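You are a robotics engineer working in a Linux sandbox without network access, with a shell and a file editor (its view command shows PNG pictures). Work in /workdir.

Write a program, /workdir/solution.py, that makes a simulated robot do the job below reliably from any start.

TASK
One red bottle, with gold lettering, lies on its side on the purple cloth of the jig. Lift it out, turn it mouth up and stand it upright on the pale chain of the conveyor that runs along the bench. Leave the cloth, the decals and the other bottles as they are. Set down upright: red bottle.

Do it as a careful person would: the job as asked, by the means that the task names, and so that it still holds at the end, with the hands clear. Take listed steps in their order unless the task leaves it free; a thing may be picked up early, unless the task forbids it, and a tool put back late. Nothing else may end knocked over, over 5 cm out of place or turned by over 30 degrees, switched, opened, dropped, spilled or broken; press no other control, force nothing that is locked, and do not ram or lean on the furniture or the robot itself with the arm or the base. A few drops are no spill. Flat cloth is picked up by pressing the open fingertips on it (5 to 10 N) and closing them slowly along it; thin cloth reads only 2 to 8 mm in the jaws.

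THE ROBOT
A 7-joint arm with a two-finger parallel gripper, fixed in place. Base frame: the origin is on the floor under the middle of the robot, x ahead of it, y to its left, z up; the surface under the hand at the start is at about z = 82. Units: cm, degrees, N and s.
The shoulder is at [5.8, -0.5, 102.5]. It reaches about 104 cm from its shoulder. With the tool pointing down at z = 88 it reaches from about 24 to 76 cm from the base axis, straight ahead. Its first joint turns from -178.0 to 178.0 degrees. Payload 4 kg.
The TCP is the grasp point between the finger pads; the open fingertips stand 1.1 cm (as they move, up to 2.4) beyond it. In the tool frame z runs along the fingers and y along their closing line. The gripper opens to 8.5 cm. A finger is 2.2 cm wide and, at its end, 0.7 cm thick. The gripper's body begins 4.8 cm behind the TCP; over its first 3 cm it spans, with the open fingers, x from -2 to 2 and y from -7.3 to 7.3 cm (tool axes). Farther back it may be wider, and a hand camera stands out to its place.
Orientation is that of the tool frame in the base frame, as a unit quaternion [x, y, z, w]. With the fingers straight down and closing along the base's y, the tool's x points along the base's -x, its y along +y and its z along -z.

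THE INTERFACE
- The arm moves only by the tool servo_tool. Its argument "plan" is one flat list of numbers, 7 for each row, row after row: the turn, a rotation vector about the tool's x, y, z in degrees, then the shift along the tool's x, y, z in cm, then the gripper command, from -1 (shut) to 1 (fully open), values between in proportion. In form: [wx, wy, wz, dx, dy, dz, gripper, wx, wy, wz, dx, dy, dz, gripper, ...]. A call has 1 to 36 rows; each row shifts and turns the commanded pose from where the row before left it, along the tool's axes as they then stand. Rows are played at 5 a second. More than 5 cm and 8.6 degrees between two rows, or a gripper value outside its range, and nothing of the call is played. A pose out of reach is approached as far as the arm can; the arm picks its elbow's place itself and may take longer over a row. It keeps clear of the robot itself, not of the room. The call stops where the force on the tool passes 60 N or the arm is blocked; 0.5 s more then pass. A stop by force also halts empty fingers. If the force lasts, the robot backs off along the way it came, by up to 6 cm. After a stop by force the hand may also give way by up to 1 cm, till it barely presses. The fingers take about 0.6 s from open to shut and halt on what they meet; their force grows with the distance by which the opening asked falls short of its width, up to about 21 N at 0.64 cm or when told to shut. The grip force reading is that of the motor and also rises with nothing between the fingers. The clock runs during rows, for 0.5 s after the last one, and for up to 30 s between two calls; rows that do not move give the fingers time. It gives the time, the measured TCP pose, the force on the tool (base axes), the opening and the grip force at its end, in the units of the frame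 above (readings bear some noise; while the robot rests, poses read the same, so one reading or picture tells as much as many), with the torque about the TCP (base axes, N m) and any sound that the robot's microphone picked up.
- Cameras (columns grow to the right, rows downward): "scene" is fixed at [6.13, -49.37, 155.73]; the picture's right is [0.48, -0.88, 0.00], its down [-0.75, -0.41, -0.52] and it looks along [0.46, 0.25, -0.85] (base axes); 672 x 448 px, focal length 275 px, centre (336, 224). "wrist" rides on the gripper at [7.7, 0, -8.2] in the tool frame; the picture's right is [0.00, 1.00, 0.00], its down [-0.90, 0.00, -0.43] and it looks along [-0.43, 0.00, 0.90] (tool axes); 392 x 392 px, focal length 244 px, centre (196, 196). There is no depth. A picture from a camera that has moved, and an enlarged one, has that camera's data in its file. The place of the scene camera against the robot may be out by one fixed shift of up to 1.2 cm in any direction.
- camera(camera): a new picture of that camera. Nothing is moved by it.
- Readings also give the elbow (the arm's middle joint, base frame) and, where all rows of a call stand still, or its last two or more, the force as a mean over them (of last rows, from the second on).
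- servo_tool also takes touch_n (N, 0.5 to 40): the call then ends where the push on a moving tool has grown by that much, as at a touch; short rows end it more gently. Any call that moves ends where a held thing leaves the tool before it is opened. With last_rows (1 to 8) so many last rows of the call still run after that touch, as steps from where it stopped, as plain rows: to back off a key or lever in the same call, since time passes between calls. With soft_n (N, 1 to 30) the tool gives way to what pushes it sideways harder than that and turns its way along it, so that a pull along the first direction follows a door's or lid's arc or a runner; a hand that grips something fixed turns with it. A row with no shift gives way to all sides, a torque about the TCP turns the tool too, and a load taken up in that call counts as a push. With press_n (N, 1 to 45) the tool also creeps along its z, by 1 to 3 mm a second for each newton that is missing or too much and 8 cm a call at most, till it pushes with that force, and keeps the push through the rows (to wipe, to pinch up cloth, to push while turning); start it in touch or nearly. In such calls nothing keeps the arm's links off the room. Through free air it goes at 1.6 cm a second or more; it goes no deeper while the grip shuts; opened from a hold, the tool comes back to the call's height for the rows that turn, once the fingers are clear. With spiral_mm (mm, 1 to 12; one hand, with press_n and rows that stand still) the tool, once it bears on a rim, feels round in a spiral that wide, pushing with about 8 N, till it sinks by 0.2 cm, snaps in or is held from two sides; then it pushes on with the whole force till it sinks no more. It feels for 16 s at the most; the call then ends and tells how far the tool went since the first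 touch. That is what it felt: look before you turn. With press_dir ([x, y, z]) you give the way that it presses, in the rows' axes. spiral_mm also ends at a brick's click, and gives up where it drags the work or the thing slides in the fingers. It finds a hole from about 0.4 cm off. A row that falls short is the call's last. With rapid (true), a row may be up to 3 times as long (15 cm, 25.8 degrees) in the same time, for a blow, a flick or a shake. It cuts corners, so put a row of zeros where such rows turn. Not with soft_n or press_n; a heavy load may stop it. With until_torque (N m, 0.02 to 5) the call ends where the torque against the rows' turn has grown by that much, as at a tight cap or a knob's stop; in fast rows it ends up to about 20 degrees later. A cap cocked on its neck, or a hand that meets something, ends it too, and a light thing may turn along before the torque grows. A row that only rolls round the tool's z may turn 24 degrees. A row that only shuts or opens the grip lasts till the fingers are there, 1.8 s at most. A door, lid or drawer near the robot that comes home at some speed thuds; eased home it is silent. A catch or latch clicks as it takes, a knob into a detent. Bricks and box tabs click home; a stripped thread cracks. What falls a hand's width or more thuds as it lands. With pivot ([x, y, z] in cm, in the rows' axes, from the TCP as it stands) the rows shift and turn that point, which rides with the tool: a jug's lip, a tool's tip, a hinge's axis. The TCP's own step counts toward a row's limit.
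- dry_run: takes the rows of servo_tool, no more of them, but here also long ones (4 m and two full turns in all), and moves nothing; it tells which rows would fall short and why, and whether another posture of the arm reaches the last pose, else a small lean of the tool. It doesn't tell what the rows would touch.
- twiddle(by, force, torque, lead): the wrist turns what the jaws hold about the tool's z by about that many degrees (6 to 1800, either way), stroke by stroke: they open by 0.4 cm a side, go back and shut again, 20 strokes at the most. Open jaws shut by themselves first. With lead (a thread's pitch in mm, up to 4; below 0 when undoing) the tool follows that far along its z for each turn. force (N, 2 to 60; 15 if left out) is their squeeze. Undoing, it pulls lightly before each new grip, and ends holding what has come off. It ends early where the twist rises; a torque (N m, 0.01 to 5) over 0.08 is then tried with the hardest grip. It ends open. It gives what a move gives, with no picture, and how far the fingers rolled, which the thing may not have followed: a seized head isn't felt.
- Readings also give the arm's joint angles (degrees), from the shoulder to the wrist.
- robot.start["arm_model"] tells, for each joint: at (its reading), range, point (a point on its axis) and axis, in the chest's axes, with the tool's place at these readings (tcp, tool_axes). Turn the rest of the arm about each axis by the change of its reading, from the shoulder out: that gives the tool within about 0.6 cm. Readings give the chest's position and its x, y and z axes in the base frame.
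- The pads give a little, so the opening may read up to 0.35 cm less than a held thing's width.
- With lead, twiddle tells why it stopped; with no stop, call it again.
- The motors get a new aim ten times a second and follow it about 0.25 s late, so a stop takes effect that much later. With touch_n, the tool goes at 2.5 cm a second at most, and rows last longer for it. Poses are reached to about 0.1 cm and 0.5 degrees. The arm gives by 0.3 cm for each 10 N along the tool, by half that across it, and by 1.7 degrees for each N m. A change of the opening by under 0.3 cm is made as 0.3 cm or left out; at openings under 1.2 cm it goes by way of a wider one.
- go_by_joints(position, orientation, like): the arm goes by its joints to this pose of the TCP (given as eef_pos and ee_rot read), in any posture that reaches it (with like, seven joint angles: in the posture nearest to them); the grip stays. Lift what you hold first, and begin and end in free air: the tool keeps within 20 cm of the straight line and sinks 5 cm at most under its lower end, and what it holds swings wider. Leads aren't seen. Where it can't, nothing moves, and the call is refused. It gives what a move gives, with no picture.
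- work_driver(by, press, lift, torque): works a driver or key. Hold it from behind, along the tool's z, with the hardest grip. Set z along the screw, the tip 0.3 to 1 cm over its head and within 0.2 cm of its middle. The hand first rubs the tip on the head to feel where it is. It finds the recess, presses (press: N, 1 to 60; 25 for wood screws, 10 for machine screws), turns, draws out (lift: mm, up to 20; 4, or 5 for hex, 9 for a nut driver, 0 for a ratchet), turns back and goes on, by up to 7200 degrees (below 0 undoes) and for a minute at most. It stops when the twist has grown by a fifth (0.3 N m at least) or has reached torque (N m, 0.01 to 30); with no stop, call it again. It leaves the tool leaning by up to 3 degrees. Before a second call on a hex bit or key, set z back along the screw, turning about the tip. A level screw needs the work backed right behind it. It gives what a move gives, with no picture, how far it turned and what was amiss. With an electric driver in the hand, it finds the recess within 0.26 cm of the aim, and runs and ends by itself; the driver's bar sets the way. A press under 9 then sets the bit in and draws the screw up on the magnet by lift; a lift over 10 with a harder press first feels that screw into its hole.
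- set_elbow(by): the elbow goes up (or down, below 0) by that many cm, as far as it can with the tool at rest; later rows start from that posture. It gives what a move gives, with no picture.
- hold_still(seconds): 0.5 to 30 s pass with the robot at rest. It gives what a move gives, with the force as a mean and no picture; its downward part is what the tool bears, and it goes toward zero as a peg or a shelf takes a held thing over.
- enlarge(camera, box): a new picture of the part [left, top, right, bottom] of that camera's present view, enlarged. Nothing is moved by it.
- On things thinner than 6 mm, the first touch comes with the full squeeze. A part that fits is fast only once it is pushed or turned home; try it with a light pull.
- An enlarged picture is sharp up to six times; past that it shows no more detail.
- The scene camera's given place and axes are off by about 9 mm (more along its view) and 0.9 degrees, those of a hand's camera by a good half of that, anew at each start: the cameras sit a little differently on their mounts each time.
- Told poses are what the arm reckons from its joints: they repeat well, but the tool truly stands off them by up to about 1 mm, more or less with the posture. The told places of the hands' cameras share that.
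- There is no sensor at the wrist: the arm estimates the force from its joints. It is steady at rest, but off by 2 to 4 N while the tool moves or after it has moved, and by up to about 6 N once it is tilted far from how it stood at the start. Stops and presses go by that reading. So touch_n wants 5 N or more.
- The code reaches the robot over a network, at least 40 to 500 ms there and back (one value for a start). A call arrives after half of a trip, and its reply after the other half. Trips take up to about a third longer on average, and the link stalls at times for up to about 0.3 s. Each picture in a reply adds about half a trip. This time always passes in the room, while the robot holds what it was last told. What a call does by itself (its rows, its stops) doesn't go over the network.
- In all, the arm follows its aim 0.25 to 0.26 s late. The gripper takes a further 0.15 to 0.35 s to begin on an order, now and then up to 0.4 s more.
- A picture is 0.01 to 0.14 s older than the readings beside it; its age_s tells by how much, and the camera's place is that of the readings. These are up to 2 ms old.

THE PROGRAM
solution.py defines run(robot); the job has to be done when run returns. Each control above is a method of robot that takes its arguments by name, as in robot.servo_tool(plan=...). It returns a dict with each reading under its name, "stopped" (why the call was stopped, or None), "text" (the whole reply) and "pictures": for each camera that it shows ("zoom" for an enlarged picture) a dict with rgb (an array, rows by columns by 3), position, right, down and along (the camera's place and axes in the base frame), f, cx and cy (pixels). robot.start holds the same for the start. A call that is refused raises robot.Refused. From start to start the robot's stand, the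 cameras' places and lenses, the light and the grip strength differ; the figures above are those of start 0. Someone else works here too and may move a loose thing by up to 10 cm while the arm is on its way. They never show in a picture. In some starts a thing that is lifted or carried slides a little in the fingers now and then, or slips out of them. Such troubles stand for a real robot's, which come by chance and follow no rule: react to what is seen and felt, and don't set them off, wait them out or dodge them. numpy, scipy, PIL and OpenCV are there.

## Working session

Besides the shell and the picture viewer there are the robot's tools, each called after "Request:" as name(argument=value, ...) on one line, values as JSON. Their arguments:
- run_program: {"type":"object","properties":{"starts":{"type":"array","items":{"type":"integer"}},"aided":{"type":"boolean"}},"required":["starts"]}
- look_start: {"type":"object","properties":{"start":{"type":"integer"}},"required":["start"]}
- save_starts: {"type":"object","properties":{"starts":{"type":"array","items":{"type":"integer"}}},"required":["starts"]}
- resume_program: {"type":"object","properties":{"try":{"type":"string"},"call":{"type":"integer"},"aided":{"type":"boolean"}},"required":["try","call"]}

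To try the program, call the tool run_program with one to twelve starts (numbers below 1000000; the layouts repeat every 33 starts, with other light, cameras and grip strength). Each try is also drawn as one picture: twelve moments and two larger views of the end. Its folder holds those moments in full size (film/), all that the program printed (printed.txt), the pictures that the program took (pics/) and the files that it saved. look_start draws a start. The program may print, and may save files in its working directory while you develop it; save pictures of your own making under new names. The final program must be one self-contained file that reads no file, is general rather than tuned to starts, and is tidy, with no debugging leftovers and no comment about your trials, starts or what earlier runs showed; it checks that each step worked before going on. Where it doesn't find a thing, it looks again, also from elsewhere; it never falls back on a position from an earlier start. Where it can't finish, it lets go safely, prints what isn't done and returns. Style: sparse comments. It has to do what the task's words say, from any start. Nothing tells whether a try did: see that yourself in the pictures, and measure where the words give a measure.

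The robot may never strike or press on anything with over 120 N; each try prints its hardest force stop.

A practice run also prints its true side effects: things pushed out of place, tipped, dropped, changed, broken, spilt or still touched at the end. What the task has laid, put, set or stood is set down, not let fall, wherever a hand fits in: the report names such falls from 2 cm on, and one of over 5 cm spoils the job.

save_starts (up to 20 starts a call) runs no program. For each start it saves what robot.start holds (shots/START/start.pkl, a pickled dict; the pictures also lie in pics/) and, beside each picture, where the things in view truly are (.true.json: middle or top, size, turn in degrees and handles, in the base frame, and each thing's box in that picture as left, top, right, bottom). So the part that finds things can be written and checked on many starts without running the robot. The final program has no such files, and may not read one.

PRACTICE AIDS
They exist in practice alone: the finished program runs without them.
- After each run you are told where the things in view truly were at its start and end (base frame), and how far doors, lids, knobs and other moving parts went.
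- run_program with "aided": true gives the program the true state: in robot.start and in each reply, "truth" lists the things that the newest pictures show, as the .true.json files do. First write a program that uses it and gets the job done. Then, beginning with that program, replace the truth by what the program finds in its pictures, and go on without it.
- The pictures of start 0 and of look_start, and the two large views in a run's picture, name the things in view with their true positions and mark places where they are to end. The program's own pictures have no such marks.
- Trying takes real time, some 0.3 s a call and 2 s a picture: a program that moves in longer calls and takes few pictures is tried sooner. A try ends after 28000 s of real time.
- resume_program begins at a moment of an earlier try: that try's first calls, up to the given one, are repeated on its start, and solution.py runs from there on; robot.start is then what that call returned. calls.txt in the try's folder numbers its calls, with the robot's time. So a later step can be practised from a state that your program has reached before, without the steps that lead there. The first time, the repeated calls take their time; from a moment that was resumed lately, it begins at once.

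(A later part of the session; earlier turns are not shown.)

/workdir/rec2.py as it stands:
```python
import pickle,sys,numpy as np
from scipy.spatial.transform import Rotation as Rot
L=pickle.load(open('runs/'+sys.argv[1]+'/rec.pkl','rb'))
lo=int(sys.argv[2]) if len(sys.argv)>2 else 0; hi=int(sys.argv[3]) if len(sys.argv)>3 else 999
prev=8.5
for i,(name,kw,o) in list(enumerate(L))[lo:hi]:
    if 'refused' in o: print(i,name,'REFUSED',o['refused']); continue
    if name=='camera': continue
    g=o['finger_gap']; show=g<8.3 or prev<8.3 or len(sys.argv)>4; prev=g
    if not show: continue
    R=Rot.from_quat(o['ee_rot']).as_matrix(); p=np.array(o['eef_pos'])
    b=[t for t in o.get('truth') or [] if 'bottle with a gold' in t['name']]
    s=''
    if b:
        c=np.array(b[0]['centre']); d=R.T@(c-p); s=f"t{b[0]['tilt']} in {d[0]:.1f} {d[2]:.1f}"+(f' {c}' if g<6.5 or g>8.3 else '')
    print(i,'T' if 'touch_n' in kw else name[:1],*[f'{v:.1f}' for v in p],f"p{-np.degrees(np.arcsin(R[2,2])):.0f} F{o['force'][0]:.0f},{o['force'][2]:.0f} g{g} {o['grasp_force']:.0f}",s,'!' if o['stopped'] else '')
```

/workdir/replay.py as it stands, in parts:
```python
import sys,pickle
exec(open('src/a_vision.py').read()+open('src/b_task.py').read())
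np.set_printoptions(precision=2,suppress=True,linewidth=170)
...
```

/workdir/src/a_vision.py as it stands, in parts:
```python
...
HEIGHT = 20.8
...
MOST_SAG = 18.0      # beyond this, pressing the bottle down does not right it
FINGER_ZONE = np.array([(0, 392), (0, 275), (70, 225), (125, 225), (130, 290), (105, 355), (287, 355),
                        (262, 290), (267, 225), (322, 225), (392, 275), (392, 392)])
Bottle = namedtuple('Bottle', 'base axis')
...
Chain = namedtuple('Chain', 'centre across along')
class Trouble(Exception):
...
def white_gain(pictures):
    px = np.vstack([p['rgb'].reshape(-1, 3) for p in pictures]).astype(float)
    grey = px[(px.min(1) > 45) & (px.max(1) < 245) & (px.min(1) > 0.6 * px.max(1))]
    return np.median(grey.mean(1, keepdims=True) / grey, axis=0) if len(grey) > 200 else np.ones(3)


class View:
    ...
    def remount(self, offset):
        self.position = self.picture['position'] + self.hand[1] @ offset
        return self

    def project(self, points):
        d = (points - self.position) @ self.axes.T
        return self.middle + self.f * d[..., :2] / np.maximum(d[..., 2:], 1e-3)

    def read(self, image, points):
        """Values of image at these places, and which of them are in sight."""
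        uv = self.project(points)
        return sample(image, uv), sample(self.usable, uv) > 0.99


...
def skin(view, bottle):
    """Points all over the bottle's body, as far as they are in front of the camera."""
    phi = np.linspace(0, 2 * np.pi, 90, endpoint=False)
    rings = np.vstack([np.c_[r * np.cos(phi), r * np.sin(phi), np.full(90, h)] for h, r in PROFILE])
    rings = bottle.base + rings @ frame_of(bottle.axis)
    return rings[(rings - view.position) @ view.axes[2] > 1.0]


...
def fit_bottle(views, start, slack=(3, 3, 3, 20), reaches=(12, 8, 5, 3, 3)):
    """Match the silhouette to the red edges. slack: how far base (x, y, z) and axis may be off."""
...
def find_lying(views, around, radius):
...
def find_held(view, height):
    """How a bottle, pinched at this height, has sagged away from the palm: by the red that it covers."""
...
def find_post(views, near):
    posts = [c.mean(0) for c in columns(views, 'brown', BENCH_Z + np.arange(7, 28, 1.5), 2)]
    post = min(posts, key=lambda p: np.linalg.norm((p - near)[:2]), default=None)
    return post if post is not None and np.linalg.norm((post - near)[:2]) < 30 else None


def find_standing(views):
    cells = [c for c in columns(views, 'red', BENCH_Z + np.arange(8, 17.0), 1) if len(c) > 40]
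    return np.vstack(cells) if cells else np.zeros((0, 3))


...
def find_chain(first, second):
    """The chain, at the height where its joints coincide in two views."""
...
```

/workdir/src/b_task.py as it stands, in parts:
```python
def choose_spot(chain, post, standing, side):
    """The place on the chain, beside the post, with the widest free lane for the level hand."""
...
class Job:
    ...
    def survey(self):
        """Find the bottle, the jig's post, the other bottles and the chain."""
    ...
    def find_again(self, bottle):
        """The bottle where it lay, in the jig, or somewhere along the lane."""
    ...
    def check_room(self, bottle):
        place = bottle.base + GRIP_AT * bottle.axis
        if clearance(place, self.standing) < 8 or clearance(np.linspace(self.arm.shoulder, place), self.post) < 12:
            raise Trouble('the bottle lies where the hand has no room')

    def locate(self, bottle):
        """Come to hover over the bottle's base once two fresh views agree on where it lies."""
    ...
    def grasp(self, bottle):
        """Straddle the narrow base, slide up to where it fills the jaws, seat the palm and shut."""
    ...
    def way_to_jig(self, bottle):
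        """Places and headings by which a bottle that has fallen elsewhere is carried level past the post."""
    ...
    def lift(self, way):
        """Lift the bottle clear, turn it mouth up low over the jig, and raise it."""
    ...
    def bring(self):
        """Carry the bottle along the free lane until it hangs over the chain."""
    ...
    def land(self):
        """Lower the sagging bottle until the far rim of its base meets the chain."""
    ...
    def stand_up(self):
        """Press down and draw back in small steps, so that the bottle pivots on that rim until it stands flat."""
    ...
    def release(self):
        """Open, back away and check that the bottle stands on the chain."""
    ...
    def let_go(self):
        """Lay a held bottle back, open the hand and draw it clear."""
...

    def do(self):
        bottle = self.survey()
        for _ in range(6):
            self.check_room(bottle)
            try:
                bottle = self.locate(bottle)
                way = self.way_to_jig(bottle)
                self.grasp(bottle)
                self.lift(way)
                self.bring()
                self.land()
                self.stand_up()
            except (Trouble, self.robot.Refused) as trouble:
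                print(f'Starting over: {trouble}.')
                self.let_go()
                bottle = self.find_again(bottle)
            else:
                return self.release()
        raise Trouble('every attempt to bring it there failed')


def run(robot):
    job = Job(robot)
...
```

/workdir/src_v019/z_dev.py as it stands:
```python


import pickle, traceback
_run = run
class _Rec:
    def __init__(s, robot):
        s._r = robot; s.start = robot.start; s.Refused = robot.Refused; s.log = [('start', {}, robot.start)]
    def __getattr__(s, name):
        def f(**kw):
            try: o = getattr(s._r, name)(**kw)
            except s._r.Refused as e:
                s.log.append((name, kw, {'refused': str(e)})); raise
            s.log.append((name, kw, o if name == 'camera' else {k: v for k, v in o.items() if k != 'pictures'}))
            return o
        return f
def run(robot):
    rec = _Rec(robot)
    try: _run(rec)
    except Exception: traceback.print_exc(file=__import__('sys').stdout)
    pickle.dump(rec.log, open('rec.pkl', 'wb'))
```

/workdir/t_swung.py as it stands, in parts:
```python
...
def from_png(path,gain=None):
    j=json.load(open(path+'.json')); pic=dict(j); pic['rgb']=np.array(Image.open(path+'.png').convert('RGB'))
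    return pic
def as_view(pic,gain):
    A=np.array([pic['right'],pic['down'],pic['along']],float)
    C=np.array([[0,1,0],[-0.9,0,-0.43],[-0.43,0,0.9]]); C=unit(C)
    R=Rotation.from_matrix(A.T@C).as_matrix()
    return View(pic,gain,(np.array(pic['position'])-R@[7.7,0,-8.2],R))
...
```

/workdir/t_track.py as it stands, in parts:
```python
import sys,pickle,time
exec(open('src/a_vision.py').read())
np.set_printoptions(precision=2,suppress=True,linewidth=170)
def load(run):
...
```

Request:
run_program(starts=[18,19,105], aided=true)

```text
start 18: the program ran to its end; ended at 94 s after 52 calls; force stops 0; side effects: none; picture: runs/025_start18/film.png
truly, at the start (base frame, cm): red bottle with a gold name middle [25.7, -60.7, 88.5], turned -91.0 degrees; conveyor chain middle [73.5, -26.5, 84.4], turned -90.0 degrees; banded red bottle middle [20.3, -29.9, 92.4], turned 88.0 degrees; banded red bottle middle [27.5, -23.3, 92.4], turned 82.0 degrees; red bottle with a crooked band middle [40.8, -26.9, 92.4], turned -150.0 degrees; square gold decal middle [39.1, -37.4, 82.9], its own corners [[38.1, -35.4, 83.3], [37.1, -38.4, 82.7], [40.2, -39.3, 82.6], [41.1, -36.3, 83.1]], 100% lying open; square gold decal middle [38.6, -39.3, 82.7], its own corners [[37.7, -37.2, 82.9], [36.4, -40.1, 82.6], [39.4, -41.4, 82.5], [40.7, -38.5, 82.8]], 100% lying open; banded red bottle middle [45.0, -15.5, 92.4], turned -80.0 degrees; square gold decal middle [42.3, -39.0, 82.7], its own corners [[40.6, -37.5, 82.9], [40.8, -40.7, 82.6], [44.0, -40.5, 82.6], [43.8, -37.3, 82.9]], 100% lying open; clear film sheet middle [46.4, -37.7, 83.0], its own corners [[37.2, -31.0, 84.2], [37.2, -44.7, 82.5], [55.1, -43.6, 82.5], [56.2, -31.4, 84.1]], 100%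 lying open; purple cloth middle [19.2, -61.3, 84.3], its own corners [[11.8, -53.6, 81.4], [10.2, -67.9, 82.2], [26.3, -69.9, 82.7], [28.3, -54.2, 83.4]], 85% lying open; clear film sheet middle [47.2, -40.8, 82.8], its own corners [[38.6, -33.9, 83.6], [37.1, -48.2, 82.5], [56.2, -47.8, 82.5], [56.8, -33.3, 83.7]], 100% lying open; square gold decal middle [49.0, -39.8, 82.6], its own corners [[47.8, -37.8, 82.8], [47.1, -40.9, 82.6], [50.2, -41.7, 82.5], [51.0, -38.6, 82.7]], 100% lying open; gold name decal middle [43.0, -52.9, 82.5], its own corners [[37.9, -51.8, 82.4], [38.4, -55.3, 82.5], [48.1, -54.0, 82.5], [47.6, -50.4, 82.5]], 100% lying open; gold name decal middle [48.4, -45.9, 82.5], its own corners [[52.8, -48.6, 82.5], [53.5, -45.1, 82.5], [43.9, -43.1, 82.5], [43.2, -46.6, 82.5]], 100% lying open; steel decal tray middle [47.6, -47.9, 82.9], turned -90.0 degrees
truly, at the end (base frame, cm): red bottle with a gold name middle [74.1, -42.7, 95.8], turned -89.0 degrees; conveyor chain middle [73.5, -26.5, 84.4], turned -90.0 degrees; square gold decal middle [55.1, -37.9, 82.8], its own corners [[53.7, -36.3, 83.1], [53.4, -39.4, 82.6], [56.6, -39.6, 82.6], [56.8, -36.5, 83.0]], 100% lying open; square gold decal middle [49.0, -39.8, 82.6], its own corners [[47.8, -37.8, 82.8], [47.1, -40.9, 82.6], [50.2, -41.7, 82.5], [51.0, -38.6, 82.7]], 100% lying open; gold name decal middle [48.4, -45.9, 82.5], its own corners [[52.8, -48.6, 82.5], [53.5, -45.1, 82.5], [43.9, -43.1, 82.5], [43.2, -46.6, 82.5]], 100% lying open; clear film sheet middle [47.2, -40.8, 82.8], its own corners [[38.6, -33.9, 83.6], [37.1, -48.2, 82.5], [56.2, -47.8, 82.5], [56.8, -33.3, 83.7]], 100% lying open; red bottle with a crooked band middle [40.8, -26.9, 92.4], turned -150.0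 degrees; steel decal tray middle [47.6, -47.9, 82.9], turned -90.0 degrees; clear film sheet middle [46.4, -37.7, 83.0], its own corners [[37.2, -31.0, 84.2], [37.2, -44.7, 82.5], [55.1, -43.6, 82.5], [56.2, -31.4, 84.1]], 100% lying open; tray liner middle [47.5, -50.4, 82.5], its own corners [[38.9, -41.0, 82.5], [38.8, -59.2, 82.5], [56.0, -60.3, 82.4], [56.4, -41.1, 82.4]], 100% lying open; tray liner middle [46.9, -50.6, 82.4], its own corners [[38.1, -41.0, 82.4], [38.1, -59.6, 82.4], [55.5, -60.6, 82.4], [55.9, -41.0, 82.4]], 100% lying open; tray liner middle [46.9, -50.8, 82.4], its own corners [[37.1, -41.0, 82.4], [37.1, -60.0, 82.4], [56.5, -61.0, 82.4], [56.9, -41.0, 82.4]], 100% lying open; square gold decal middle [42.3, -39.0, 82.7], its own corners [[40.6, -37.5, 82.9], [40.8, -40.7, 82.6], [44.0, -40.5, 82.6], [43.8, -37.3, 82.9]], 100% lying open; gold name decal middle [51.6, -57.1, 82.5], its own corners [[46.4, -56.2, 82.5], [47.1, -59.8, 82.5], [56.7, -58.0, 82.7], [56.1, -54.5, 82.5]], 100% lying open; banded red bottle middle [55.5, -17.0, 92.4], turned -110.0 degrees; gold name decal middle [43.0, -52.9, 82.5], its own corners [[37.9, -51.8, 82.4], [38.4, -55.3, 82.5], [48.1, -54.0, 82.5], [47.6, -50.4, 82.5]], 100% lying open
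truly, parts that move: emergency stop slides from 0 (shut) to 9 (open) mm: 0 at the start, 0 to 0 on the way, 0 at the end; red stop key slides from 0 (shut) to 6 (open) mm: -0 at the start, -0 to -0 on the way, -0 at the end
Done: the red bottle stands upright on the chain.

start 19: the program ran to its end; ended at 98 s after 52 calls; force stops 0; side effects: none; picture: runs/025_start19/film.png
truly, at the start (base frame, cm): red bottle with a gold name middle [25.7, -55.7, 88.5], turned -91.0 degrees; conveyor chain middle [73.5, -21.5, 84.4], turned -90.0 degrees; red bottle with a crooked band middle [40.8, -21.9, 92.4], turned -150.0 degrees; laser switch middle [33.5, -51.9, 130.3], turned to 25.0 degrees (shut -25.0, open 25.0); banded red bottle middle [27.5, -18.3, 92.4], turned 82.0 degrees; banded red bottle middle [20.3, -24.9, 92.4], turned 88.0 degrees; banded red bottle middle [45.0, -10.5, 92.4], turned -80.0 degrees; laser cord middle [47.4, -49.9, 139.8]; square gold decal middle [39.1, -32.4, 82.9], its own corners [[38.1, -30.4, 83.3], [37.1, -33.4, 82.7], [40.2, -34.3, 82.6], [41.1, -31.3, 83.1]], 100% lying open; banded red bottle middle [55.5, -12.0, 92.4], turned -110.0 degrees; square gold decal middle [38.5, -34.3, 82.7], its own corners [[37.7, -32.2, 82.9], [36.4, -35.1, 82.6], [39.4, -36.4, 82.5], [40.7, -33.5, 82.8]], 100% lying open; square gold decal middle [42.3, -34.0, 82.7], its own corners [[40.6, -32.5, 82.9], [40.8, -35.7, 82.6], [44.0, -35.5, 82.6], [43.8, -32.3, 82.9]], 100% lying open; clear film sheet middle [46.4, -32.7, 83.0], its own corners [[37.2, -26.0, 84.2], [37.2, -39.7, 82.5], [55.0, -38.6, 82.5], [56.2, -26.4, 84.1]], 100% lying open; clear film sheet middle [47.2, -35.8, 82.8], its own corners [[38.6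, -29.0, 83.6], [37.1, -43.3, 82.5], [56.2, -42.8, 82.5], [56.8, -28.3, 83.7]], 100% lying open; square gold decal middle [49.0, -34.8, 82.6], its own corners [[47.8, -32.9, 82.8], [47.1, -36.0, 82.6], [50.2, -36.7, 82.5], [50.9, -33.6, 82.7]], 100% lying open; gold name decal middle [48.4, -40.9, 82.5], its own corners [[52.8, -43.6, 82.5], [53.5, -40.1, 82.5], [43.9, -38.1, 82.5], [43.2, -41.6, 82.5]], 100% lying open
truly, at the end (base frame, cm): red bottle with a gold name middle [74.4, -37.9, 95.8], turned -90.0 degrees; conveyor chain middle [73.5, -21.5, 84.4], turned -90.0 degrees; gold name decal middle [48.4, -40.9, 82.5], its own corners [[52.8, -43.6, 82.5], [53.5, -40.1, 82.5], [43.9, -38.1, 82.5], [43.2, -41.6, 82.5]], 100% lying open; clear film sheet middle [47.2, -35.8, 82.8], its own corners [[38.6, -29.0, 83.6], [37.1, -43.3, 82.5], [56.2, -42.8, 82.5], [56.8, -28.3, 83.7]], 100% lying open; steel decal tray middle [47.6, -42.9, 82.9], turned -90.0 degrees; clear film sheet middle [46.4, -32.7, 83.0], its own corners [[37.2, -26.0, 84.2], [37.2, -39.7, 82.5], [55.0, -38.6, 82.5], [56.2, -26.4, 84.1]], 100% lying open; red bottle with a crooked band middle [40.8, -21.9, 92.4], turned -150.0 degrees; tray liner middle [47.5, -45.4, 82.5], its own corners [[38.8, -36.0, 82.5], [38.8, -54.2, 82.5], [56.0, -55.3, 82.4], [56.4, -36.1, 82.4]], 100% lying open; tray liner middle [46.9, -45.6, 82.4], its own corners [[38.0, -36.0, 82.4], [38.0, -54.6, 82.4], [55.5, -55.6, 82.4], [55.9, -36.0, 82.4]], 100% lying open; tray liner middle [46.9, -45.8, 82.4], its own corners [[37.0, -36.0, 82.4], [37.0, -55.0, 82.4], [56.5, -56.0, 82.4], [56.9, -36.0, 82.4]], 100% lying open; square gold decal middle [42.3, -34.0, 82.7], its own corners [[40.6, -32.5, 82.9],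 [40.8, -35.7, 82.6], [44.0, -35.5, 82.6], [43.8, -32.3, 82.9]], 100% lying open; banded red bottle middle [55.5, -12.0, 92.4], turned -110.0 degrees; gold name decal middle [43.0, -47.9, 82.5], its own corners [[37.9, -46.8, 82.4], [38.4, -50.3, 82.5], [48.1, -49.0, 82.5], [47.6, -45.4, 82.5]], 100% lying open; laser cord middle [47.4, -49.9, 139.8]; square gold decal middle [39.1, -32.4, 82.9], its own corners [[38.1, -30.4, 83.3], [37.1, -33.4, 82.7], [40.2, -34.3, 82.6], [41.1, -31.3, 83.1]], 100% lying open; gold name decal middle [50.4, -55.9, 82.5], its own corners [[45.2, -55.5, 82.5], [46.3, -58.9, 82.9], [55.6, -56.3, 82.4], [54.7, -52.8, 82.6]], 100% lying open
truly, parts that move: laser switch turns from -25 (shut) to 25 (open) degrees: 25 at the start, 25 to 25 on the way, 25 at the end
Done: the red bottle stands upright on the chain.

start 105: the program ran to its end; ended at 325 s after 166 calls; force stops 0; side effects: none; picture: runs/025_start105/film.png
truly, at the start (base frame, cm): red bottle with a gold name middle [30.7, -50.7, 88.5], turned -91.0 degrees; conveyor chain middle [78.5, -16.5, 84.4], turned -90.0 degrees; red bottle with a crooked band middle [45.8, -16.9, 92.4], turned -150.0 degrees; square gold decal middle [43.5, -29.3, 82.7], its own corners [[42.7, -27.2, 82.9], [41.4, -30.1, 82.6], [44.4, -31.4, 82.5], [45.7, -28.5, 82.8]], 100% lying open; square gold decal middle [44.1, -27.4, 82.9], its own corners [[43.1, -25.4, 83.3], [42.1, -28.4, 82.7], [45.2, -29.3, 82.6], [46.1, -26.3, 83.1]], 100% lying open; square gold decal middle [47.3, -29.0, 82.7], its own corners [[45.6, -27.5, 82.9], [45.8, -30.7, 82.6], [49.0, -30.5, 82.6], [48.8, -27.3, 82.9]], 100% lying open; clear film sheet middle [51.4, -27.7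, 83.0], its own corners [[42.2, -21.0, 84.2], [42.2, -34.7, 82.5], [60.0, -33.6, 82.5], [61.2, -21.4, 84.1]], 100% lying open; clear film sheet middle [52.2, -30.8, 82.8], its own corners [[43.6, -24.0, 83.6], [42.1, -38.3, 82.5], [61.2, -37.8, 82.5], [61.8, -23.3, 83.7]], 100% lying open; gold name decal middle [53.4, -35.9, 82.5], its own corners [[57.8, -38.6, 82.5], [58.5, -35.1, 82.5], [48.9, -33.1, 82.5], [48.2, -36.6, 82.5]], 100% lying open; steel decal tray middle [52.6, -37.9, 82.9], turned -90.0 degrees; gold name decal middle [48.0, -42.9, 82.5], its own corners [[42.9, -41.8, 82.4], [43.4, -45.3, 82.5], [53.1, -44.0, 82.5], [52.6, -40.4, 82.5]], 100% lying open; square gold decal middle [54.0, -29.8, 82.6], its own corners [[52.8, -27.9, 82.8], [52.1, -31.0, 82.6], [55.2, -31.7, 82.5], [55.9, -28.6, 82.7]], 100% lying open; tray liner middle [51.9, -40.6, 82.4], its own corners [[43.0, -31.0, 82.4], [43.0, -49.6, 82.4], [60.5, -50.6, 82.4], [60.9, -31.0, 82.4]], 100% lying open; tray liner middle [51.9, -40.8, 82.4], its own corners [[42.0, -31.0, 82.4], [42.0, -50.0, 82.4], [61.5, -51.0, 82.4], [61.9, -31.0, 82.4]], 100% lying open; tray liner middle [52.5, -40.4, 82.5], its own corners [[43.9, -31.0, 82.5], [43.8, -49.2, 82.5], [61.0, -50.3, 82.4], [61.4, -31.1, 82.4]], 100% lying open; banded red bottle middle [25.3, -19.9, 92.4], turned 88.0 degrees
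truly, at the end (base frame, cm): red bottle with a gold name middle [79.0, -33.3, 95.8], turned -86.0 degrees; conveyor chain middle [78.5, -16.5, 84.4], turned -90.0 degrees; laser plug middle [50.6, -47.1, 128.5], turned 90.0 degrees; clear film sheet middle [52.2, -30.8, 82.8], its own corners [[43.6, -24.0, 83.6], [42.1, -38.3, 82.5], [61.2, -37.8, 82.5], [61.8, -23.3, 83.7]], 100% lying open; steel decal tray middle [52.6, -37.9, 82.9], turned -90.0 degrees; clear film sheet middle [51.4, -27.7, 83.0], its own corners [[42.2, -21.0, 84.2], [42.2, -34.7, 82.5], [60.0, -33.6, 82.5], [61.2, -21.4, 84.1]], 100% lying open; red bottle with a crooked band middle [45.8, -16.9, 92.4], turned -150.0 degrees; tray liner middle [52.5, -40.4, 82.5], its own corners [[43.9, -31.0, 82.5], [43.8, -49.2, 82.5], [61.0, -50.3, 82.4], [61.4, -31.1, 82.4]], 100% lying open; tray liner middle [51.9, -40.8, 82.4], its own corners [[42.0, -31.0, 82.4], [42.0, -50.0, 82.4], [61.5, -51.0, 82.4], [61.9, -31.0, 82.4]], 100% lying open; banded red bottle middle [60.5, -7.0, 92.4], turned -110.0 degrees; laser cord middle [52.4, -44.9, 139.8]; banded red bottle middle [50.0, -5.5, 92.4], turned -80.0 degrees; banded red bottle middle [32.5, -13.3, 92.4], turned 82.0 degrees; banded red bottle middle [25.3, -19.9, 92.4], turned 88.0 degrees
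truly, parts that move: laser switch turns from -25 (shut) to 25 (open) degrees: 25 at the start, 25 to 25 on the way, 25 at the end; emergency stop slides from 0 (shut) to 9 (open) mm: 0 at the start, 0 to 0 on the way, 0 at the end
Starting over: the bottle slipped out of the fingers.
Starting over: the bottle slipped out of the fingers.
Starting over: the bottle slipped out of the fingers.
Starting over: the bottle slipped out of the fingers.
Starting over: the bottle slipped out of the fingers.
Done: the red bottle stands upright on the chain.
```

```bash
cd /workdir && python rec2.py 025_start105; python rec2.py 025_start18; python - <<'EOF'
import pickle,numpy as np
from scipy.spatial.transform import Rotation as Rot
for run in ('025_start105','025_start18','025_start19'):
    L=pickle.load(open(f'/workdir/runs/{run}/rec.pkl','rb'))
    print(run)
    for i,(n,kw,o) in enumerate(L):
        if kw.get('touch_n')==6 or (n=='servo_tool' and o.get('finger_gap',9)<8.3 and abs(Rot.from_quat(o['ee_rot']).as_matrix()[2,2]-0.2)<0.05 and o['eef_pos'][2]<100):
            R=Rot.from_quat(o['ee_rot']).as_matrix(); b=[t for t in o.get('truth') or [] if 'bottle with a gold' in t['name']]
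            print(i,o['eef_pos'],'head %.1f'%np.degrees(np.arctan2(*np.cross([0,0,1],R[:,1])[1::-1])),'yz %.3f'%R[2,1],b and (np.round(R.T@(np.array(b[0]['centre'])-o['eef_pos']),2),b[0]['yaw'],b[0]['tilt']),o['joint angles'])
EOF
```

```text
29 s 24.4 -50.7 87.5 p87 F0,1 g7.88 45 t89 in 6.3 -0.6 
30 s 23.9 -50.7 93.5 p86 F-2,16 g4.64 43 t89 in 6.2 5.5 [ 30.5 -50.7  88.5] 
31 s 24.0 -50.7 94.7 p85 F0,0 g8.5 0 t90 in 6.3 6.7 [ 30.8 -50.8  88.5] 
51 s 24.5 -50.7 87.5 p87 F-1,3 g7.84 45 t90 in 6.4 -0.6 
52 s 23.8 -50.7 93.3 p87 F-0,7 g5.03 4 t89 in 6.4 5.2 [ 30.5 -50.8  88.5] !
53 s 23.8 -50.8 93.6 p87 F0,0 g8.46 0 t90 in 6.7 5.5 [ 30.8 -50.7  88.5] 
73 s 24.4 -50.6 87.5 p87 F-2,2 g7.84 44 t90 in 6.5 -0.6 
74 s 23.5 -50.5 94.4 p86 F-5,24 g1.6 7 t89 in 6.8 6.4 [ 30.8 -50.8  88.5] !
75 s 23.6 -50.7 94.5 p86 F-0,0 g8.5 0 t89 in 6.9 6.6 [ 30.9 -50.7  88.5] 
95 s 24.4 -50.6 87.5 p86 F0,2 g7.76 45 t89 in 6.5 -0.6 
96 s 23.7 -50.6 92.3 p86 F-1,2 g6.51 13 t89 in 6.0 4.1 !
97 s 23.7 -50.7 92.3 p86 F0,0 g8.5 0 t89 in 6.0 4.1 [ 30.  -50.8  88.6] 
117 s 23.7 -50.6 87.6 p86 F1,1 g7.84 44 t89 in 6.4 -0.6 
118 s 22.9 -50.6 93.5 p86 F2,11 g4.64 4 t89 in 6.8 5.5 [ 30.1 -50.7  88.5] !
119 s 22.9 -50.7 93.6 p86 F-1,0 g8.5 0 t90 in 7.1 5.6 [ 30.4 -50.7  88.5] 
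139 s 24.0 -50.7 87.5 p87 F-0,2 g7.84 44 t89 in 6.4 -0.6 
140 s 23.4 -50.7 92.4 p87 F-1,-8 g7.84 44 t93 in 6.4 -0.2 
142 s 21.8 -50.6 95.9 p-12 F0,-6 g7.84 44 t6 in 6.5 -0.2 
144 s 21.9 -50.5 109.3 p-12 F-0,-7 g7.84 44 t6 in 6.5 -0.2 
146 s 26.8 -33.2 116.3 p-12 F-1,-6 g7.84 44 t5 in 6.4 -0.2 
148 s 78.7 -33.2 116.2 p-12 F-0,-5 g7.84 45 t5 in 6.5 -0.2 
150 s 78.7 -33.2 116.3 p-12 F-0,-6 g7.84 44 t5 in 6.4 -0.2 
151 s 80.3 -33.2 94.0 p-0 F-2,-6 g7.84 45 t7 in 6.4 -0.2 
153 s 80.3 -33.2 91.6 p6 F-1,-6 g7.84 45 t12 in 6.5 -0.2 
154 T 80.3 -33.3 89.7 p6 F0,-3 g7.84 44 t12 in 6.5 -0.3 !
156 s 79.9 -33.3 89.6 p6 F-0,-1 g7.84 45 t9 in 6.5 -0.6 
158 s 79.7 -33.3 89.3 p6 F1,-1 g7.84 44 t3 in 6.5 -1.2 
160 s 79.6 -33.3 89.3 p6 F1,-3 g7.84 45 t2 in 6.5 -1.2 
162 s 79.6 -33.3 89.3 p6 F0,-2 g8.5 0 t0 in 6.4 -1.3 [ 79.  -33.3  95.8] 
29 s 19.6 -60.7 87.6 p89 F0,3 g7.92 20 t89 in 6.1 -1.0 
30 s 18.9 -60.7 92.5 p89 F-3,-6 g7.92 21 t97 in 6.1 -0.4 
32 s 17.0 -60.7 96.6 p-12 F1,-9 g7.92 21 t6 in 6.2 -0.2 
34 s 17.0 -60.6 109.2 p-12 F2,-8 g7.92 21 t6 in 6.2 -0.3 
36 s 21.3 -43.0 116.3 p-12 F0,-7 g7.92 21 t6 in 6.3 -0.2 
38 s 73.3 -42.4 116.0 p-12 F1,-4 g7.92 21 t6 in 6.3 -0.2 
40 s 73.2 -42.5 116.2 p-12 F2,-7 g7.92 21 t6 in 6.3 -0.2 
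41 s 75.1 -42.4 94.3 p-0 F2,-8 g7.92 21 t6 in 6.3 -0.2 
43 s 74.8 -42.7 92.3 p4 F1,-9 g7.92 21 t10 in 6.2 -0.3 
44 T 74.8 -42.7 89.7 p4 F0,-6 g7.92 20 t5 in 6.3 -0.7 !
46 s 74.8 -42.7 89.8 p4 F0,-6 g7.92 21 t5 in 6.3 -0.7 
48 s 74.7 -42.6 89.9 p4 F1,-2 g8.51 0 t0 in 5.9 -1.1 [ 74.1 -42.7  95.8] 
025_start105
27 [24.44, -50.65, 87.5] head -0.7 yz -0.000 (array([ 6.31, -0.03, -0.62]), -91.0, 90) [-69.0, 39.2, 5.1, 82.9, -7.7, 57.2, 76.4]
49 [24.5, -50.71, 87.49] head 0.0 yz -0.002 (array([ 6.34,  0.09, -0.68]), -90.0, 90) [-66.0, 39.5, 9.9, 82.5, -10.8, 58.1, 79.2]
71 [24.48, -50.61, 87.5] head -0.5 yz -0.002 (array([ 6.37,  0.04, -0.63]), -91.0, 90) [-69.2, 39.3, 4.6, 82.8, -7.2, 57.3, 76.2]
93 [24.46, -50.69, 87.43] head -0.9 yz 0.001 (array([ 6.49, -0.09, -0.66]), -90.0, 89) [-69.8, 39.2, 3.9, 83.0, -7.1, 56.8, 75.8]
115 [23.6, -50.6, 87.56] head -0.8 yz -0.000 (array([ 6.45,  0.11, -0.64]), -91.0, 89) [-70.7, 38.8, 3.7, 83.5, -6.7, 56.9, 76.4]
137 [24.07, -50.75, 87.51] head -0.3 yz -0.000 (array([ 6.48, -0.09, -0.62]), -90.0, 90) [-69.5, 39.2, 4.8, 82.9, -7.4, 57.3, 76.8]
142 [21.81, -50.57, 95.94] head -0.3 yz -0.001 (array([ 6.46, -0.06, -0.24]), -87.0, 6) [-125.0, 74.9, -33.2, 85.7, -60.4, 83.6, 146.5]
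025_start18
27 [19.57, -60.77, 87.55] head -0.8 yz 0.012 (array([ 6.12, -0.14, -0.99]), -91.0, 89) [-73.8, 50.4, 8.1, 59.9, -6.1, 69.5, 80.2]
32 [17.02, -60.72, 96.56] head -0.9 yz -0.003 (array([ 6.22, -0.02, -0.22]), -91.0, 6) [-121.2, 81.6, -34.0, 57.5, -59.0, 92.4, 128.0]
025_start19
27 [19.41, -55.68, 87.55] head -1.1 yz 0.004 (array([ 6.31, -0.1 , -0.82]), -91.0, 89) [-68.9, 44.0, 15.5, 74.0, -13.1, 63.2, 85.0]
32 [16.98, -55.61, 96.24] head -0.9 yz -0.006 (array([ 6.38, -0.02, -0.31]), -90.0, 6) [-121.1, 75.6, -23.7, 71.4, -65.6, 95.8, 139.3]
```

```bash
cd /workdir && cat > solution.py <<'EOF'
import numpy as np
from scipy.spatial.transform import Rotation as Rot
def run(robot):
    o = robot.start
    for k in range(12):
        R = Rot.from_quat(o['ee_rot']).as_matrix()
        d = R.T @ [-0.07, 0, 0.5]
        o = robot.servo_tool(plan=[0, 0, 0, *map(float, d), -1])
        b = [t for t in o.get('truth') or [] if 'bottle with a gold' in t['name']]
        print(o['t'], o['eef_pos'], o['finger_gap'], o['grasp_force'], o['force'], o['wrist_torque'], b and (b[0]['centre'], b[0]['tilt']), o['stopped'])
        if o['finger_gap'] < 6: break
EOF
```

```text
(no output)
```

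Request:
resume_program(try="025_start105", call=29, aided=true)

```text
start 105: the program ran to its end; ended at 67 s after 12 calls; force stops 0; side effects: work bottle is still touched; picture: runs/026_start105/film.png
truly, at the start (base frame, cm): red bottle with a gold name middle [30.7, -50.7, 88.5], turned -91.0 degrees; conveyor chain middle [78.5, -16.5, 84.4], turned -90.0 degrees; red bottle with a crooked band middle [45.8, -16.9, 92.4], turned -150.0 degrees; square gold decal middle [43.5, -29.3, 82.7], its own corners [[42.7, -27.2, 82.9], [41.4, -30.1, 82.6], [44.4, -31.4, 82.5], [45.7, -28.5, 82.8]], 100% lying open; square gold decal middle [44.1, -27.4, 82.9], its own corners [[43.1, -25.4, 83.3], [42.1, -28.4, 82.7], [45.2, -29.3, 82.6], [46.1, -26.3, 83.1]], 100% lying open; square gold decal middle [47.3, -29.0, 82.7], its own corners [[45.6, -27.5, 82.9], [45.8, -30.7, 82.6], [49.0, -30.5, 82.6], [48.8, -27.3, 82.9]], 100% lying open; clear film sheet middle [51.4, -27.7, 83.0], its own corners [[42.2, -21.0, 84.2], [42.2, -34.7, 82.5], [60.0, -33.6, 82.5], [61.2, -21.4, 84.1]], 100% lying open; clear film sheet middle [52.2, -30.8, 82.8], its own corners [[43.6, -24.0, 83.6], [42.1, -38.3, 82.5], [61.2, -37.8, 82.5], [61.8, -23.3, 83.7]], 100% lying open; gold name decal middle [53.4, -35.9, 82.5], its own corners [[57.8, -38.6, 82.5], [58.5, -35.1, 82.5], [48.9, -33.1, 82.5], [48.2, -36.6, 82.5]], 100% lying open; steel decal tray middle [52.6, -37.9, 82.9], turned -90.0 degrees; gold name decal middle [48.0, -42.9, 82.5], its own corners [[42.9, -41.8, 82.4], [43.4, -45.3, 82.5], [53.1, -44.0, 82.5], [52.6, -40.4, 82.5]], 100% lying open; square gold decal middle [54.0, -29.8, 82.6], its own corners [[52.8, -27.9, 82.8],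 [52.1, -31.0, 82.6], [55.2, -31.7, 82.5], [55.9, -28.6, 82.7]], 100% lying open; tray liner middle [51.9, -40.6, 82.4], its own corners [[43.0, -31.0, 82.4], [43.0, -49.6, 82.4], [60.5, -50.6, 82.4], [60.9, -31.0, 82.4]], 100% lying open; tray liner middle [51.9, -40.8, 82.4], its own corners [[42.0, -31.0, 82.4], [42.0, -50.0, 82.4], [61.5, -51.0, 82.4], [61.9, -31.0, 82.4]], 100% lying open; tray liner middle [52.5, -40.4, 82.5], its own corners [[43.9, -31.0, 82.5], [43.8, -49.2, 82.5], [61.0, -50.3, 82.4], [61.4, -31.1, 82.4]], 100% lying open; banded red bottle middle [25.3, -19.9, 92.4], turned 88.0 degrees
truly, at the end (base frame, cm): red bottle with a gold name middle [29.6, -50.7, 90.2], turned -92.0 degrees; conveyor chain middle [78.5, -16.5, 84.4], turned -90.0 degrees; purple cloth middle [24.2, -51.3, 84.2], its own corners [[16.8, -43.6, 81.4], [15.3, -57.9, 82.1], [31.3, -59.9, 82.6], [33.4, -44.2, 83.1]], 85% lying open; yellow backing board middle [25.5, -71.6, 82.3], turned -90.0 degrees; banded red bottle middle [25.3, -19.9, 92.4], turned 88.0 degrees; used release sheet middle [41.5, -73.4, 82.2], its own corners [[14.3, -59.1, 82.2], [19.6, -89.9, 82.3], [66.9, -92.1, 82.0], [69.0, -54.9, 82.0]], 100% lying open; tray liner middle [51.9, -40.8, 82.4], its own corners [[42.0, -31.0, 82.4], [42.0, -50.0, 82.4], [61.5, -51.0, 82.4], [61.9, -31.0, 82.4]], 100% lying open; tray liner middle [52.5, -40.4, 82.5], its own corners [[43.9, -31.0, 82.5], [43.8, -49.2, 82.5], [61.0, -50.3, 82.4], [61.4, -31.1, 82.4]], 100% lying open; steel decal tray middle [52.6, -37.9, 82.9], turned -90.0 degrees; red backing board middle [21.2, -85.1, 82.1], turned -90.0 degrees; clear film sheet middle [52.2, -30.8, 82.8], its own corners [[43.6, -24.0, 83.6], [42.1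, -38.3, 82.5], [61.2, -37.8, 82.5], [61.8, -23.3, 83.7]], 100% lying open; gold band decal middle [41.5, -80.9, 82.2], its own corners [[40.8, -73.3, 82.2], [39.6, -88.3, 82.4], [42.2, -88.5, 82.2], [43.4, -73.5, 82.1]], 100% lying open; clear film sheet middle [51.4, -27.7, 83.0], its own corners [[42.2, -21.0, 84.2], [42.2, -34.7, 82.5], [60.0, -33.6, 82.5], [61.2, -21.4, 84.1]], 100% lying open; banded red bottle middle [32.5, -13.3, 92.4], turned 82.0 degrees; red bottle with a crooked band middle [45.8, -16.9, 92.4], turned -150.0 degrees; laser plug middle [50.6, -47.1, 128.5], turned 90.0 degrees
56.6 [24.39, -50.54, 87.81] 7.88 44.6 [0.1, -0.8, -3.8] [-0.08, 0.04, -0.24] ([30.7, -50.6, 88.6], 91) None
57.5 [24.27, -50.58, 88.24] 7.88 44.3 [-1.0, -1.2, -5.9] [0.2, 0.2, -0.14] ([30.6, -50.7, 88.8], 93) None
58.5 [24.22, -50.6, 88.93] 7.88 44.1 [-0.3, -0.6, -6.0] [0.12, 0.28, -0.02] ([30.5, -50.7, 89.5], 93) None
60.3 [24.15, -50.62, 89.62] 7.88 44.5 [0.4, 1.1, -0.4] [-0.25, 0.13, 0.05] ([30.6, -50.7, 88.5], 90) None
61.2 [24.08, -50.65, 90.01] 7.88 44.5 [2.6, 0.8, -4.6] [-0.15, 0.32, -0.01] ([30.5, -50.7, 88.6], 92) None
62.1 [24.0, -50.6, 90.55] 7.88 44.4 [0.8, 0.5, -3.3] [-0.11, 0.11, -0.14] ([30.4, -50.7, 88.9], 96) None
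62.9 [23.91, -50.62, 90.93] 7.88 44.2 [0.5, 0.8, -4.7] [-0.06, 0.09, -0.14] ([30.3, -50.7, 89.0], 98) None
63.8 [23.91, -50.62, 91.44] 7.84 44.8 [1.1, -0.6, -5.0] [0.04, 0.17, -0.19] ([30.3, -50.7, 89.2], 101) None
64.7 [23.76, -50.63, 92.01] 7.84 44.4 [0.3, -0.4, -5.5] [0.02, 0.02, -0.13] ([30.0, -50.7, 89.5], 104) None
65.5 [23.75, -50.66, 92.53] 7.84 45.1 [0.2, -2.2, -3.8] [0.25, 0.02, -0.15] ([30.0, -50.7, 89.7], 107) None
66.4 [23.6, -50.6, 92.95] 7.84 44.7 [-0.1, -1.1, -6.1] [0.11, 0.01, -0.18] ([29.7, -50.7, 90.0], 110) None
67.3 [23.56, -50.61, 93.46] 7.84 44.7 [-0.4, -2.4, -6.6] [0.31, -0.1, -0.07] ([29.6, -50.7, 90.2], 112) None
```

```bash
cd /workdir && python - <<'EOF'
b=open('src/b_task.py').read()
old=b[b.index("    def do(self):"):b.index("def run(robot):")]
new='''    def do(self):
        bottle = self.survey()
        for _ in range(ATTEMPTS):
            self.check_room(bottle)
            try:
                bottle = self.locate(bottle)
                way = self.way_to_jig(bottle)
                self.grasp(bottle)
                self.lift(way)
                self.bring()
                self.land()
                self.stand_up()
            except (Trouble, self.robot.Refused) as trouble:
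                print(f'Starting over: {trouble}.')
                self.let_go()
                bottle = self.find_again(bottle)
            else:
                return self.release()
        raise Trouble('every attempt to bring it there failed')


'''
open('src/b_task.py','w').write(b.replace(old,new))
a=open('src/a_vision.py').read()
a=a.replace("FINGER_ZONE = ","ATTEMPTS = 15\nFINGER_ZONE = ",1)
open('src/a_vision.py','w').write(a)
EOF
cat > mkexp.py <<'EOF'
# usage: mkexp.py RUN 'statements'   (job state from RUN's survey; job.do() continues with find_again)
import sys,pickle,os
args=sys.argv[1:]; sys.argv=['x']
exec(open('/workdir/t_track.py').read().split("if __name__")[0])
exec(open('src/b_task.py').read())
V,off,sc=load(args[0])
b=find_lying([V[4]],V[5].hand[0]+7*V[5].hand[1][:,0],16); b=fit_bottle(V[4:6],b,slack=(3,3,3,5))
chain=find_chain(V[2],V[3]); post=find_post(V[:2],b.base+HEIGHT*b.axis)
cells=find_standing(V[:4]); standing=cells[np.linalg.norm((cells-b.base)[:,:2],axis=1)>20]
spot=choose_spot(chain,post,standing,1); entry=spot+((b.base-spot)@chain.across+6)*chain.across
R=pickle.load(open(f'runs/{args[0]}/rec.pkl','rb'))
gain=white_gain([V[0].picture,R[0][2]['pictures']['wrist']])
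st=dict(jig=[x.tolist() for x in b],chain=[x.tolist() for x in chain],spot=spot.tolist(),entry=entry.tolist(),post=post.tolist(),standing=standing.tolist(),off=off.tolist(),gain=gain.tolist())
os.system('cat src/a_vision.py src/b_task.py | grep -v "#DEV" > solution.py')
open('solution.py','a').write(f'''
ST={st!r}
def run(robot):
    robot.start.setdefault('arm_model',{{'point':[[5.8,-0.5,0]]}})
    job=Job(robot); A=np.array; arm=job.arm
    job.jig=job.home=Bottle(*map(A,ST['jig'])); job.chain=Chain(*map(A,ST['chain'])); job.side=1
    job.spot,job.entry,job.post,job.standing,job.offset,job.gain=[A(ST[k]) for k in ('spot','entry','post','standing','off','gain')]
    job.survey=lambda: job.find_again(job.jig)
    if arm.gap<8.3: arm.grip=-1; arm.holding=True
    {args[1]}
'''+open('src/z_dev.py').read())
EOF
python mkexp.py 025_start105 'print(job.held().sag); job.let_go(); b=job.find_again(job.jig); print(b)' && tail -32 solution.py | head -12 | cut -c1-150
```

```text
            with suppress(Trouble, robot.Refused):
                job.let_go()

ST={'jig': [[20.17043205801371, -50.56567929646741, 87.88710179027952], [0.9982341359428477, -0.0075001081250841714, 0.05892671903770124]], 'chain': [
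def run(robot):
    robot.start.setdefault('arm_model',{'point':[[5.8,-0.5,0]]})
    job=Job(robot); A=np.array; arm=job.arm
    job.jig=job.home=Bottle(*map(A,ST['jig'])); job.chain=Chain(*map(A,ST['chain'])); job.side=1
    job.spot,job.entry,job.post,job.standing,job.offset,job.gain=[A(ST[k]) for k in ('spot','entry','post','standing','off','gain')]
    job.survey=lambda: job.find_again(job.jig)
    if arm.gap<8.3: arm.grip=-1; arm.holding=True
    print(job.held().sag); job.let_go(); b=job.find_again(job.jig); print(b)
```

Request:
resume_program(try="019_start105", call=65, aided=true)

```text
start 105: the program ran to its end; ended at 154 s after 13 calls; force stops 0; side effects: work bottle was dropped, not set down; picture: runs/027_start105/film.png
truly, at the start (base frame, cm): red bottle with a gold name middle [30.7, -50.7, 88.5], turned -91.0 degrees; conveyor chain middle [78.5, -16.5, 84.4], turned -90.0 degrees; red bottle with a crooked band middle [45.8, -16.9, 92.4], turned -150.0 degrees; square gold decal middle [43.5, -29.3, 82.7], its own corners [[42.7, -27.2, 82.9], [41.4, -30.1, 82.6], [44.4, -31.4, 82.5], [45.7, -28.5, 82.8]], 100% lying open; square gold decal middle [44.1, -27.4, 82.9], its own corners [[43.1, -25.4, 83.3], [42.1, -28.4, 82.7], [45.2, -29.3, 82.6], [46.1, -26.3, 83.1]], 100% lying open; square gold decal middle [47.3, -29.0, 82.7], its own corners [[45.6, -27.5, 82.9], [45.8, -30.7, 82.6], [49.0, -30.5, 82.6], [48.8, -27.3, 82.9]], 100% lying open; clear film sheet middle [51.4, -27.7, 83.0], its own corners [[42.2, -21.0, 84.2], [42.2, -34.7, 82.5], [60.0, -33.6, 82.5], [61.2, -21.4, 84.1]], 100% lying open; clear film sheet middle [52.2, -30.8, 82.8], its own corners [[43.6, -24.0, 83.6], [42.1, -38.3,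 82.5], [61.2, -37.8, 82.5], [61.8, -23.3, 83.7]], 100% lying open; gold name decal middle [53.4, -35.9, 82.5], its own corners [[57.8, -38.6, 82.5], [58.5, -35.1, 82.5], [48.9, -33.1, 82.5], [48.2, -36.6, 82.5]], 100% lying open; steel decal tray middle [52.6, -37.9, 82.9], turned -90.0 degrees; gold name decal middle [48.0, -42.9, 82.5], its own corners [[42.9, -41.8, 82.4], [43.4, -45.3, 82.5], [53.1, -44.0, 82.5], [52.6, -40.4, 82.5]], 100% lying open; square gold decal middle [54.0, -29.8, 82.6], its own corners [[52.8, -27.9, 82.8], [52.1, -31.0, 82.6], [55.2, -31.7, 82.5], [55.9, -28.6, 82.7]], 100% lying open; tray liner middle [51.9, -40.6, 82.4], its own corners [[43.0, -31.0, 82.4], [43.0, -49.6, 82.4], [60.5, -50.6, 82.4], [60.9, -31.0, 82.4]], 100% lying open; tray liner middle [51.9, -40.8, 82.4], its own corners [[42.0, -31.0, 82.4], [42.0, -50.0, 82.4], [61.5, -51.0, 82.4], [61.9, -31.0, 82.4]], 100% lying open; tray liner middle [52.5, -40.4, 82.5], its own corners [[43.9, -31.0, 82.5], [43.8, -49.2, 82.5], [61.0, -50.3, 82.4], [61.4, -31.1, 82.4]], 100% lying open; banded red bottle middle [25.3, -19.9, 92.4], turned 88.0 degrees
truly, at the end (base frame, cm): red bottle with a gold name middle [32.6, -59.6, 88.2], turned 161.0 degrees; conveyor chain middle [78.5, -16.5, 84.4], turned -90.0 degrees; banded red bottle middle [25.3, -19.9, 92.4], turned 88.0 degrees; banded red bottle middle [32.5, -13.3, 92.4], turned 82.0 degrees; laser plug middle [50.6, -47.1, 128.5], turned 90.0 degrees; red bottle with a crooked band middle [45.8, -16.9, 92.4], turned -150.0 degrees; square gold decal middle [44.1, -27.4, 82.9], its own corners [[43.1, -25.4, 83.3], [42.1, -28.4, 82.7], [45.2, -29.3, 82.6], [46.1, -26.3, 83.1]], 100% lying open; laser cord middle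 [52.4, -44.9, 139.8]; square gold decal middle [43.5, -29.3, 82.7], its own corners [[42.7, -27.2, 82.9], [41.4, -30.1, 82.6], [44.4, -31.4, 82.5], [45.7, -28.5, 82.8]], 100% lying open; square gold decal middle [47.3, -29.0, 82.7], its own corners [[45.6, -27.5, 82.9], [45.8, -30.7, 82.6], [49.0, -30.5, 82.6], [48.8, -27.3, 82.9]], 100% lying open; banded red bottle middle [50.0, -5.5, 92.4], turned -80.0 degrees; clear film sheet middle [51.4, -27.7, 83.0], its own corners [[42.2, -21.0, 84.2], [42.2, -34.7, 82.5], [60.0, -33.6, 82.5], [61.2, -21.4, 84.1]], 100% lying open; clear film sheet middle [52.2, -30.8, 82.8], its own corners [[43.6, -24.0, 83.6], [42.1, -38.3, 82.5], [61.2, -37.8, 82.5], [61.8, -23.3, 83.7]], 100% lying open; square gold decal middle [54.0, -29.8, 82.6], its own corners [[52.8, -27.9, 82.8], [52.1, -31.0, 82.6], [55.2, -31.7, 82.5], [55.9, -28.6, 82.7]], 100% lying open; gold name decal middle [48.0, -42.9, 82.5], its own corners [[42.9, -41.8, 82.4], [43.4, -45.3, 82.5], [53.1, -44.0, 82.5], [52.6, -40.4, 82.5]], 100% lying open; gold name decal middle [53.4, -35.9, 82.5], its own corners [[57.8, -38.6, 82.5], [58.5, -35.1, 82.5], [48.9, -33.1, 82.5], [48.2, -36.6, 82.5]], 100% lying open
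82
Bottle(base=array([ 29.82864188, -69.63663462,  84.86638645]), axis=array([0.27787049, 0.92791777, 0.24850878]))
```

```bash
cd /workdir && python rec2.py 027_start105 0 20 all; ls runs/027_start105/pics; python -c "
from PIL import Image
import glob
P=sorted(glob.glob('runs/027_start105/pics/*wrist.png'))
print(P)
W=Image.new('RGB',(392*len(P),392))
for k,p in enumerate(P): W.paste(Image.open(p),(392*k,0))
W.thumbnail((1400,400)); W.save('v.png')"
```

```text
0 s 21.6 -50.5 109.2 p15 F1,-7 g7.76 41 t175 in -4.6 3.7 
4 s 21.6 -50.6 96.1 p15 F0,-0 g2.81 0 t73 in -3.8 13.7 [ 33.8 -55.5  88.9] !
5 s 21.5 -50.6 96.1 p15 F0,-1 g8.46 0 t75 in -4.7 12.8 [ 32.6 -59.6  88.2] 
6 s 12.8 -50.5 98.4 p15 F0,-2 g8.46 0 t75 in -4.7 21.9 [ 32.6 -59.6  88.2] 
7 s 12.9 -50.5 108.3 p70 F1,-1 g8.46 0 t75 in 11.7 25.7 [ 32.6 -59.6  88.2] 
8 s 10.8 -34.6 114.3 p70 F-1,-0 g8.46 0 t75 in 11.7 32.2 [ 32.6 -59.6  88.2] 
9 g 10.7 -34.7 114.3 p90 F-1,-0 g8.46 0 t75 in 27.8 25.9 [ 32.6 -59.6  88.2] 
10 s 10.7 -34.7 114.3 p90 F-0,-0 g8.46 0 t75 in 27.6 26.2 [ 32.6 -59.6  88.2] 
11 g 32.7 -27.0 116.3 p55 F-1,-1 g8.46 0 t75 in 7.0 39.3 [ 32.6 -59.6  88.2] 
12 s 32.6 -27.1 116.4 p55 F-0,-2 g8.46 0 t75 in 7.0 39.2 [ 32.6 -59.6  88.2] 
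086_wrist.json
086_wrist.png
087_wrist.json
087_wrist.png
088_wrist.json
088_wrist.png
101_wrist.json
101_wrist.png
['runs/027_start105/pics/086_wrist.png', 'runs/027_start105/pics/087_wrist.png', 'runs/027_start105/pics/088_wrist.png', 'runs/027_start105/pics/101_wrist.png']
```

View /workdir/v.png

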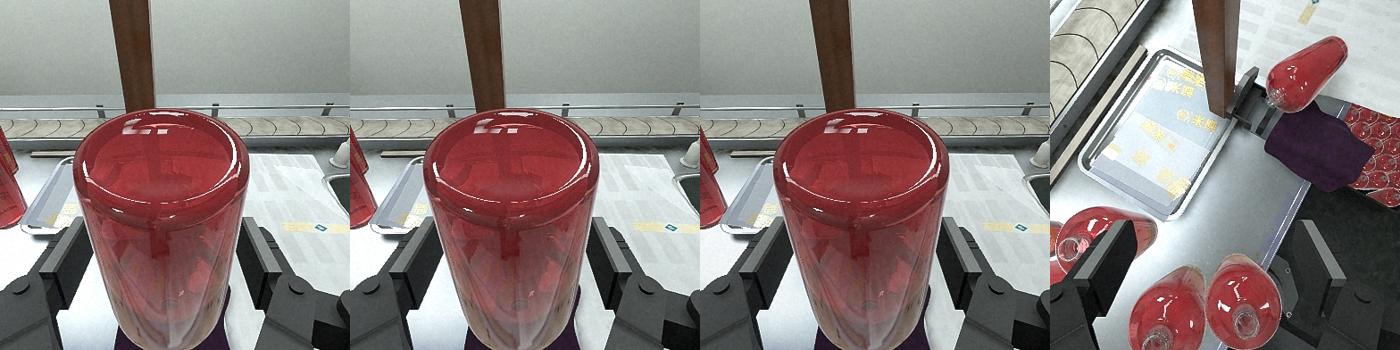

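```bash
cd /workdir && cat > t_hang.py <<'EOF'
import sys
exec(open('/workdir/t_swung.py').read().split("def by_edges")[0])
V0,off,sc=load('025_start105'); R=pickle.load(open('runs/025_start105/rec.pkl','rb'))
g=white_gain([V0[0].picture,R[0][2]['pictures']['wrist']])
views=[(as_view(from_png(p),g).remount(off),h) for p,h in (('runs/027_start105/pics/086_wrist',3.5),('runs/019_start105/pics/085_wrist',3.5),('runs/021_start105/pics/084_wrist',3.5))]
tiles=[]
for v,h in views:
    hold=find_held(v,h); img=v.picture['rgb'].copy(); print(hold.sag,(hold.pinch-v.hand[0])@v.hand[1])
    hull=cv2.convexHull(v.project(skin(v,hold.bottle)).astype(np.int32)); cv2.polylines(img,[hull],True,(0,255,0),1)
    tiles.append(np.vstack([img,np.dstack([(v.red*255).astype(np.uint8)]*3)]))
Image.fromarray(np.hstack(tiles)).save('v.png')
EOF
python t_hang.py
```

```text
80 [ 0.  -0.   0.3]
154 [0.  0.  1.9]
88 [ 0.  -0.   0.3]
```

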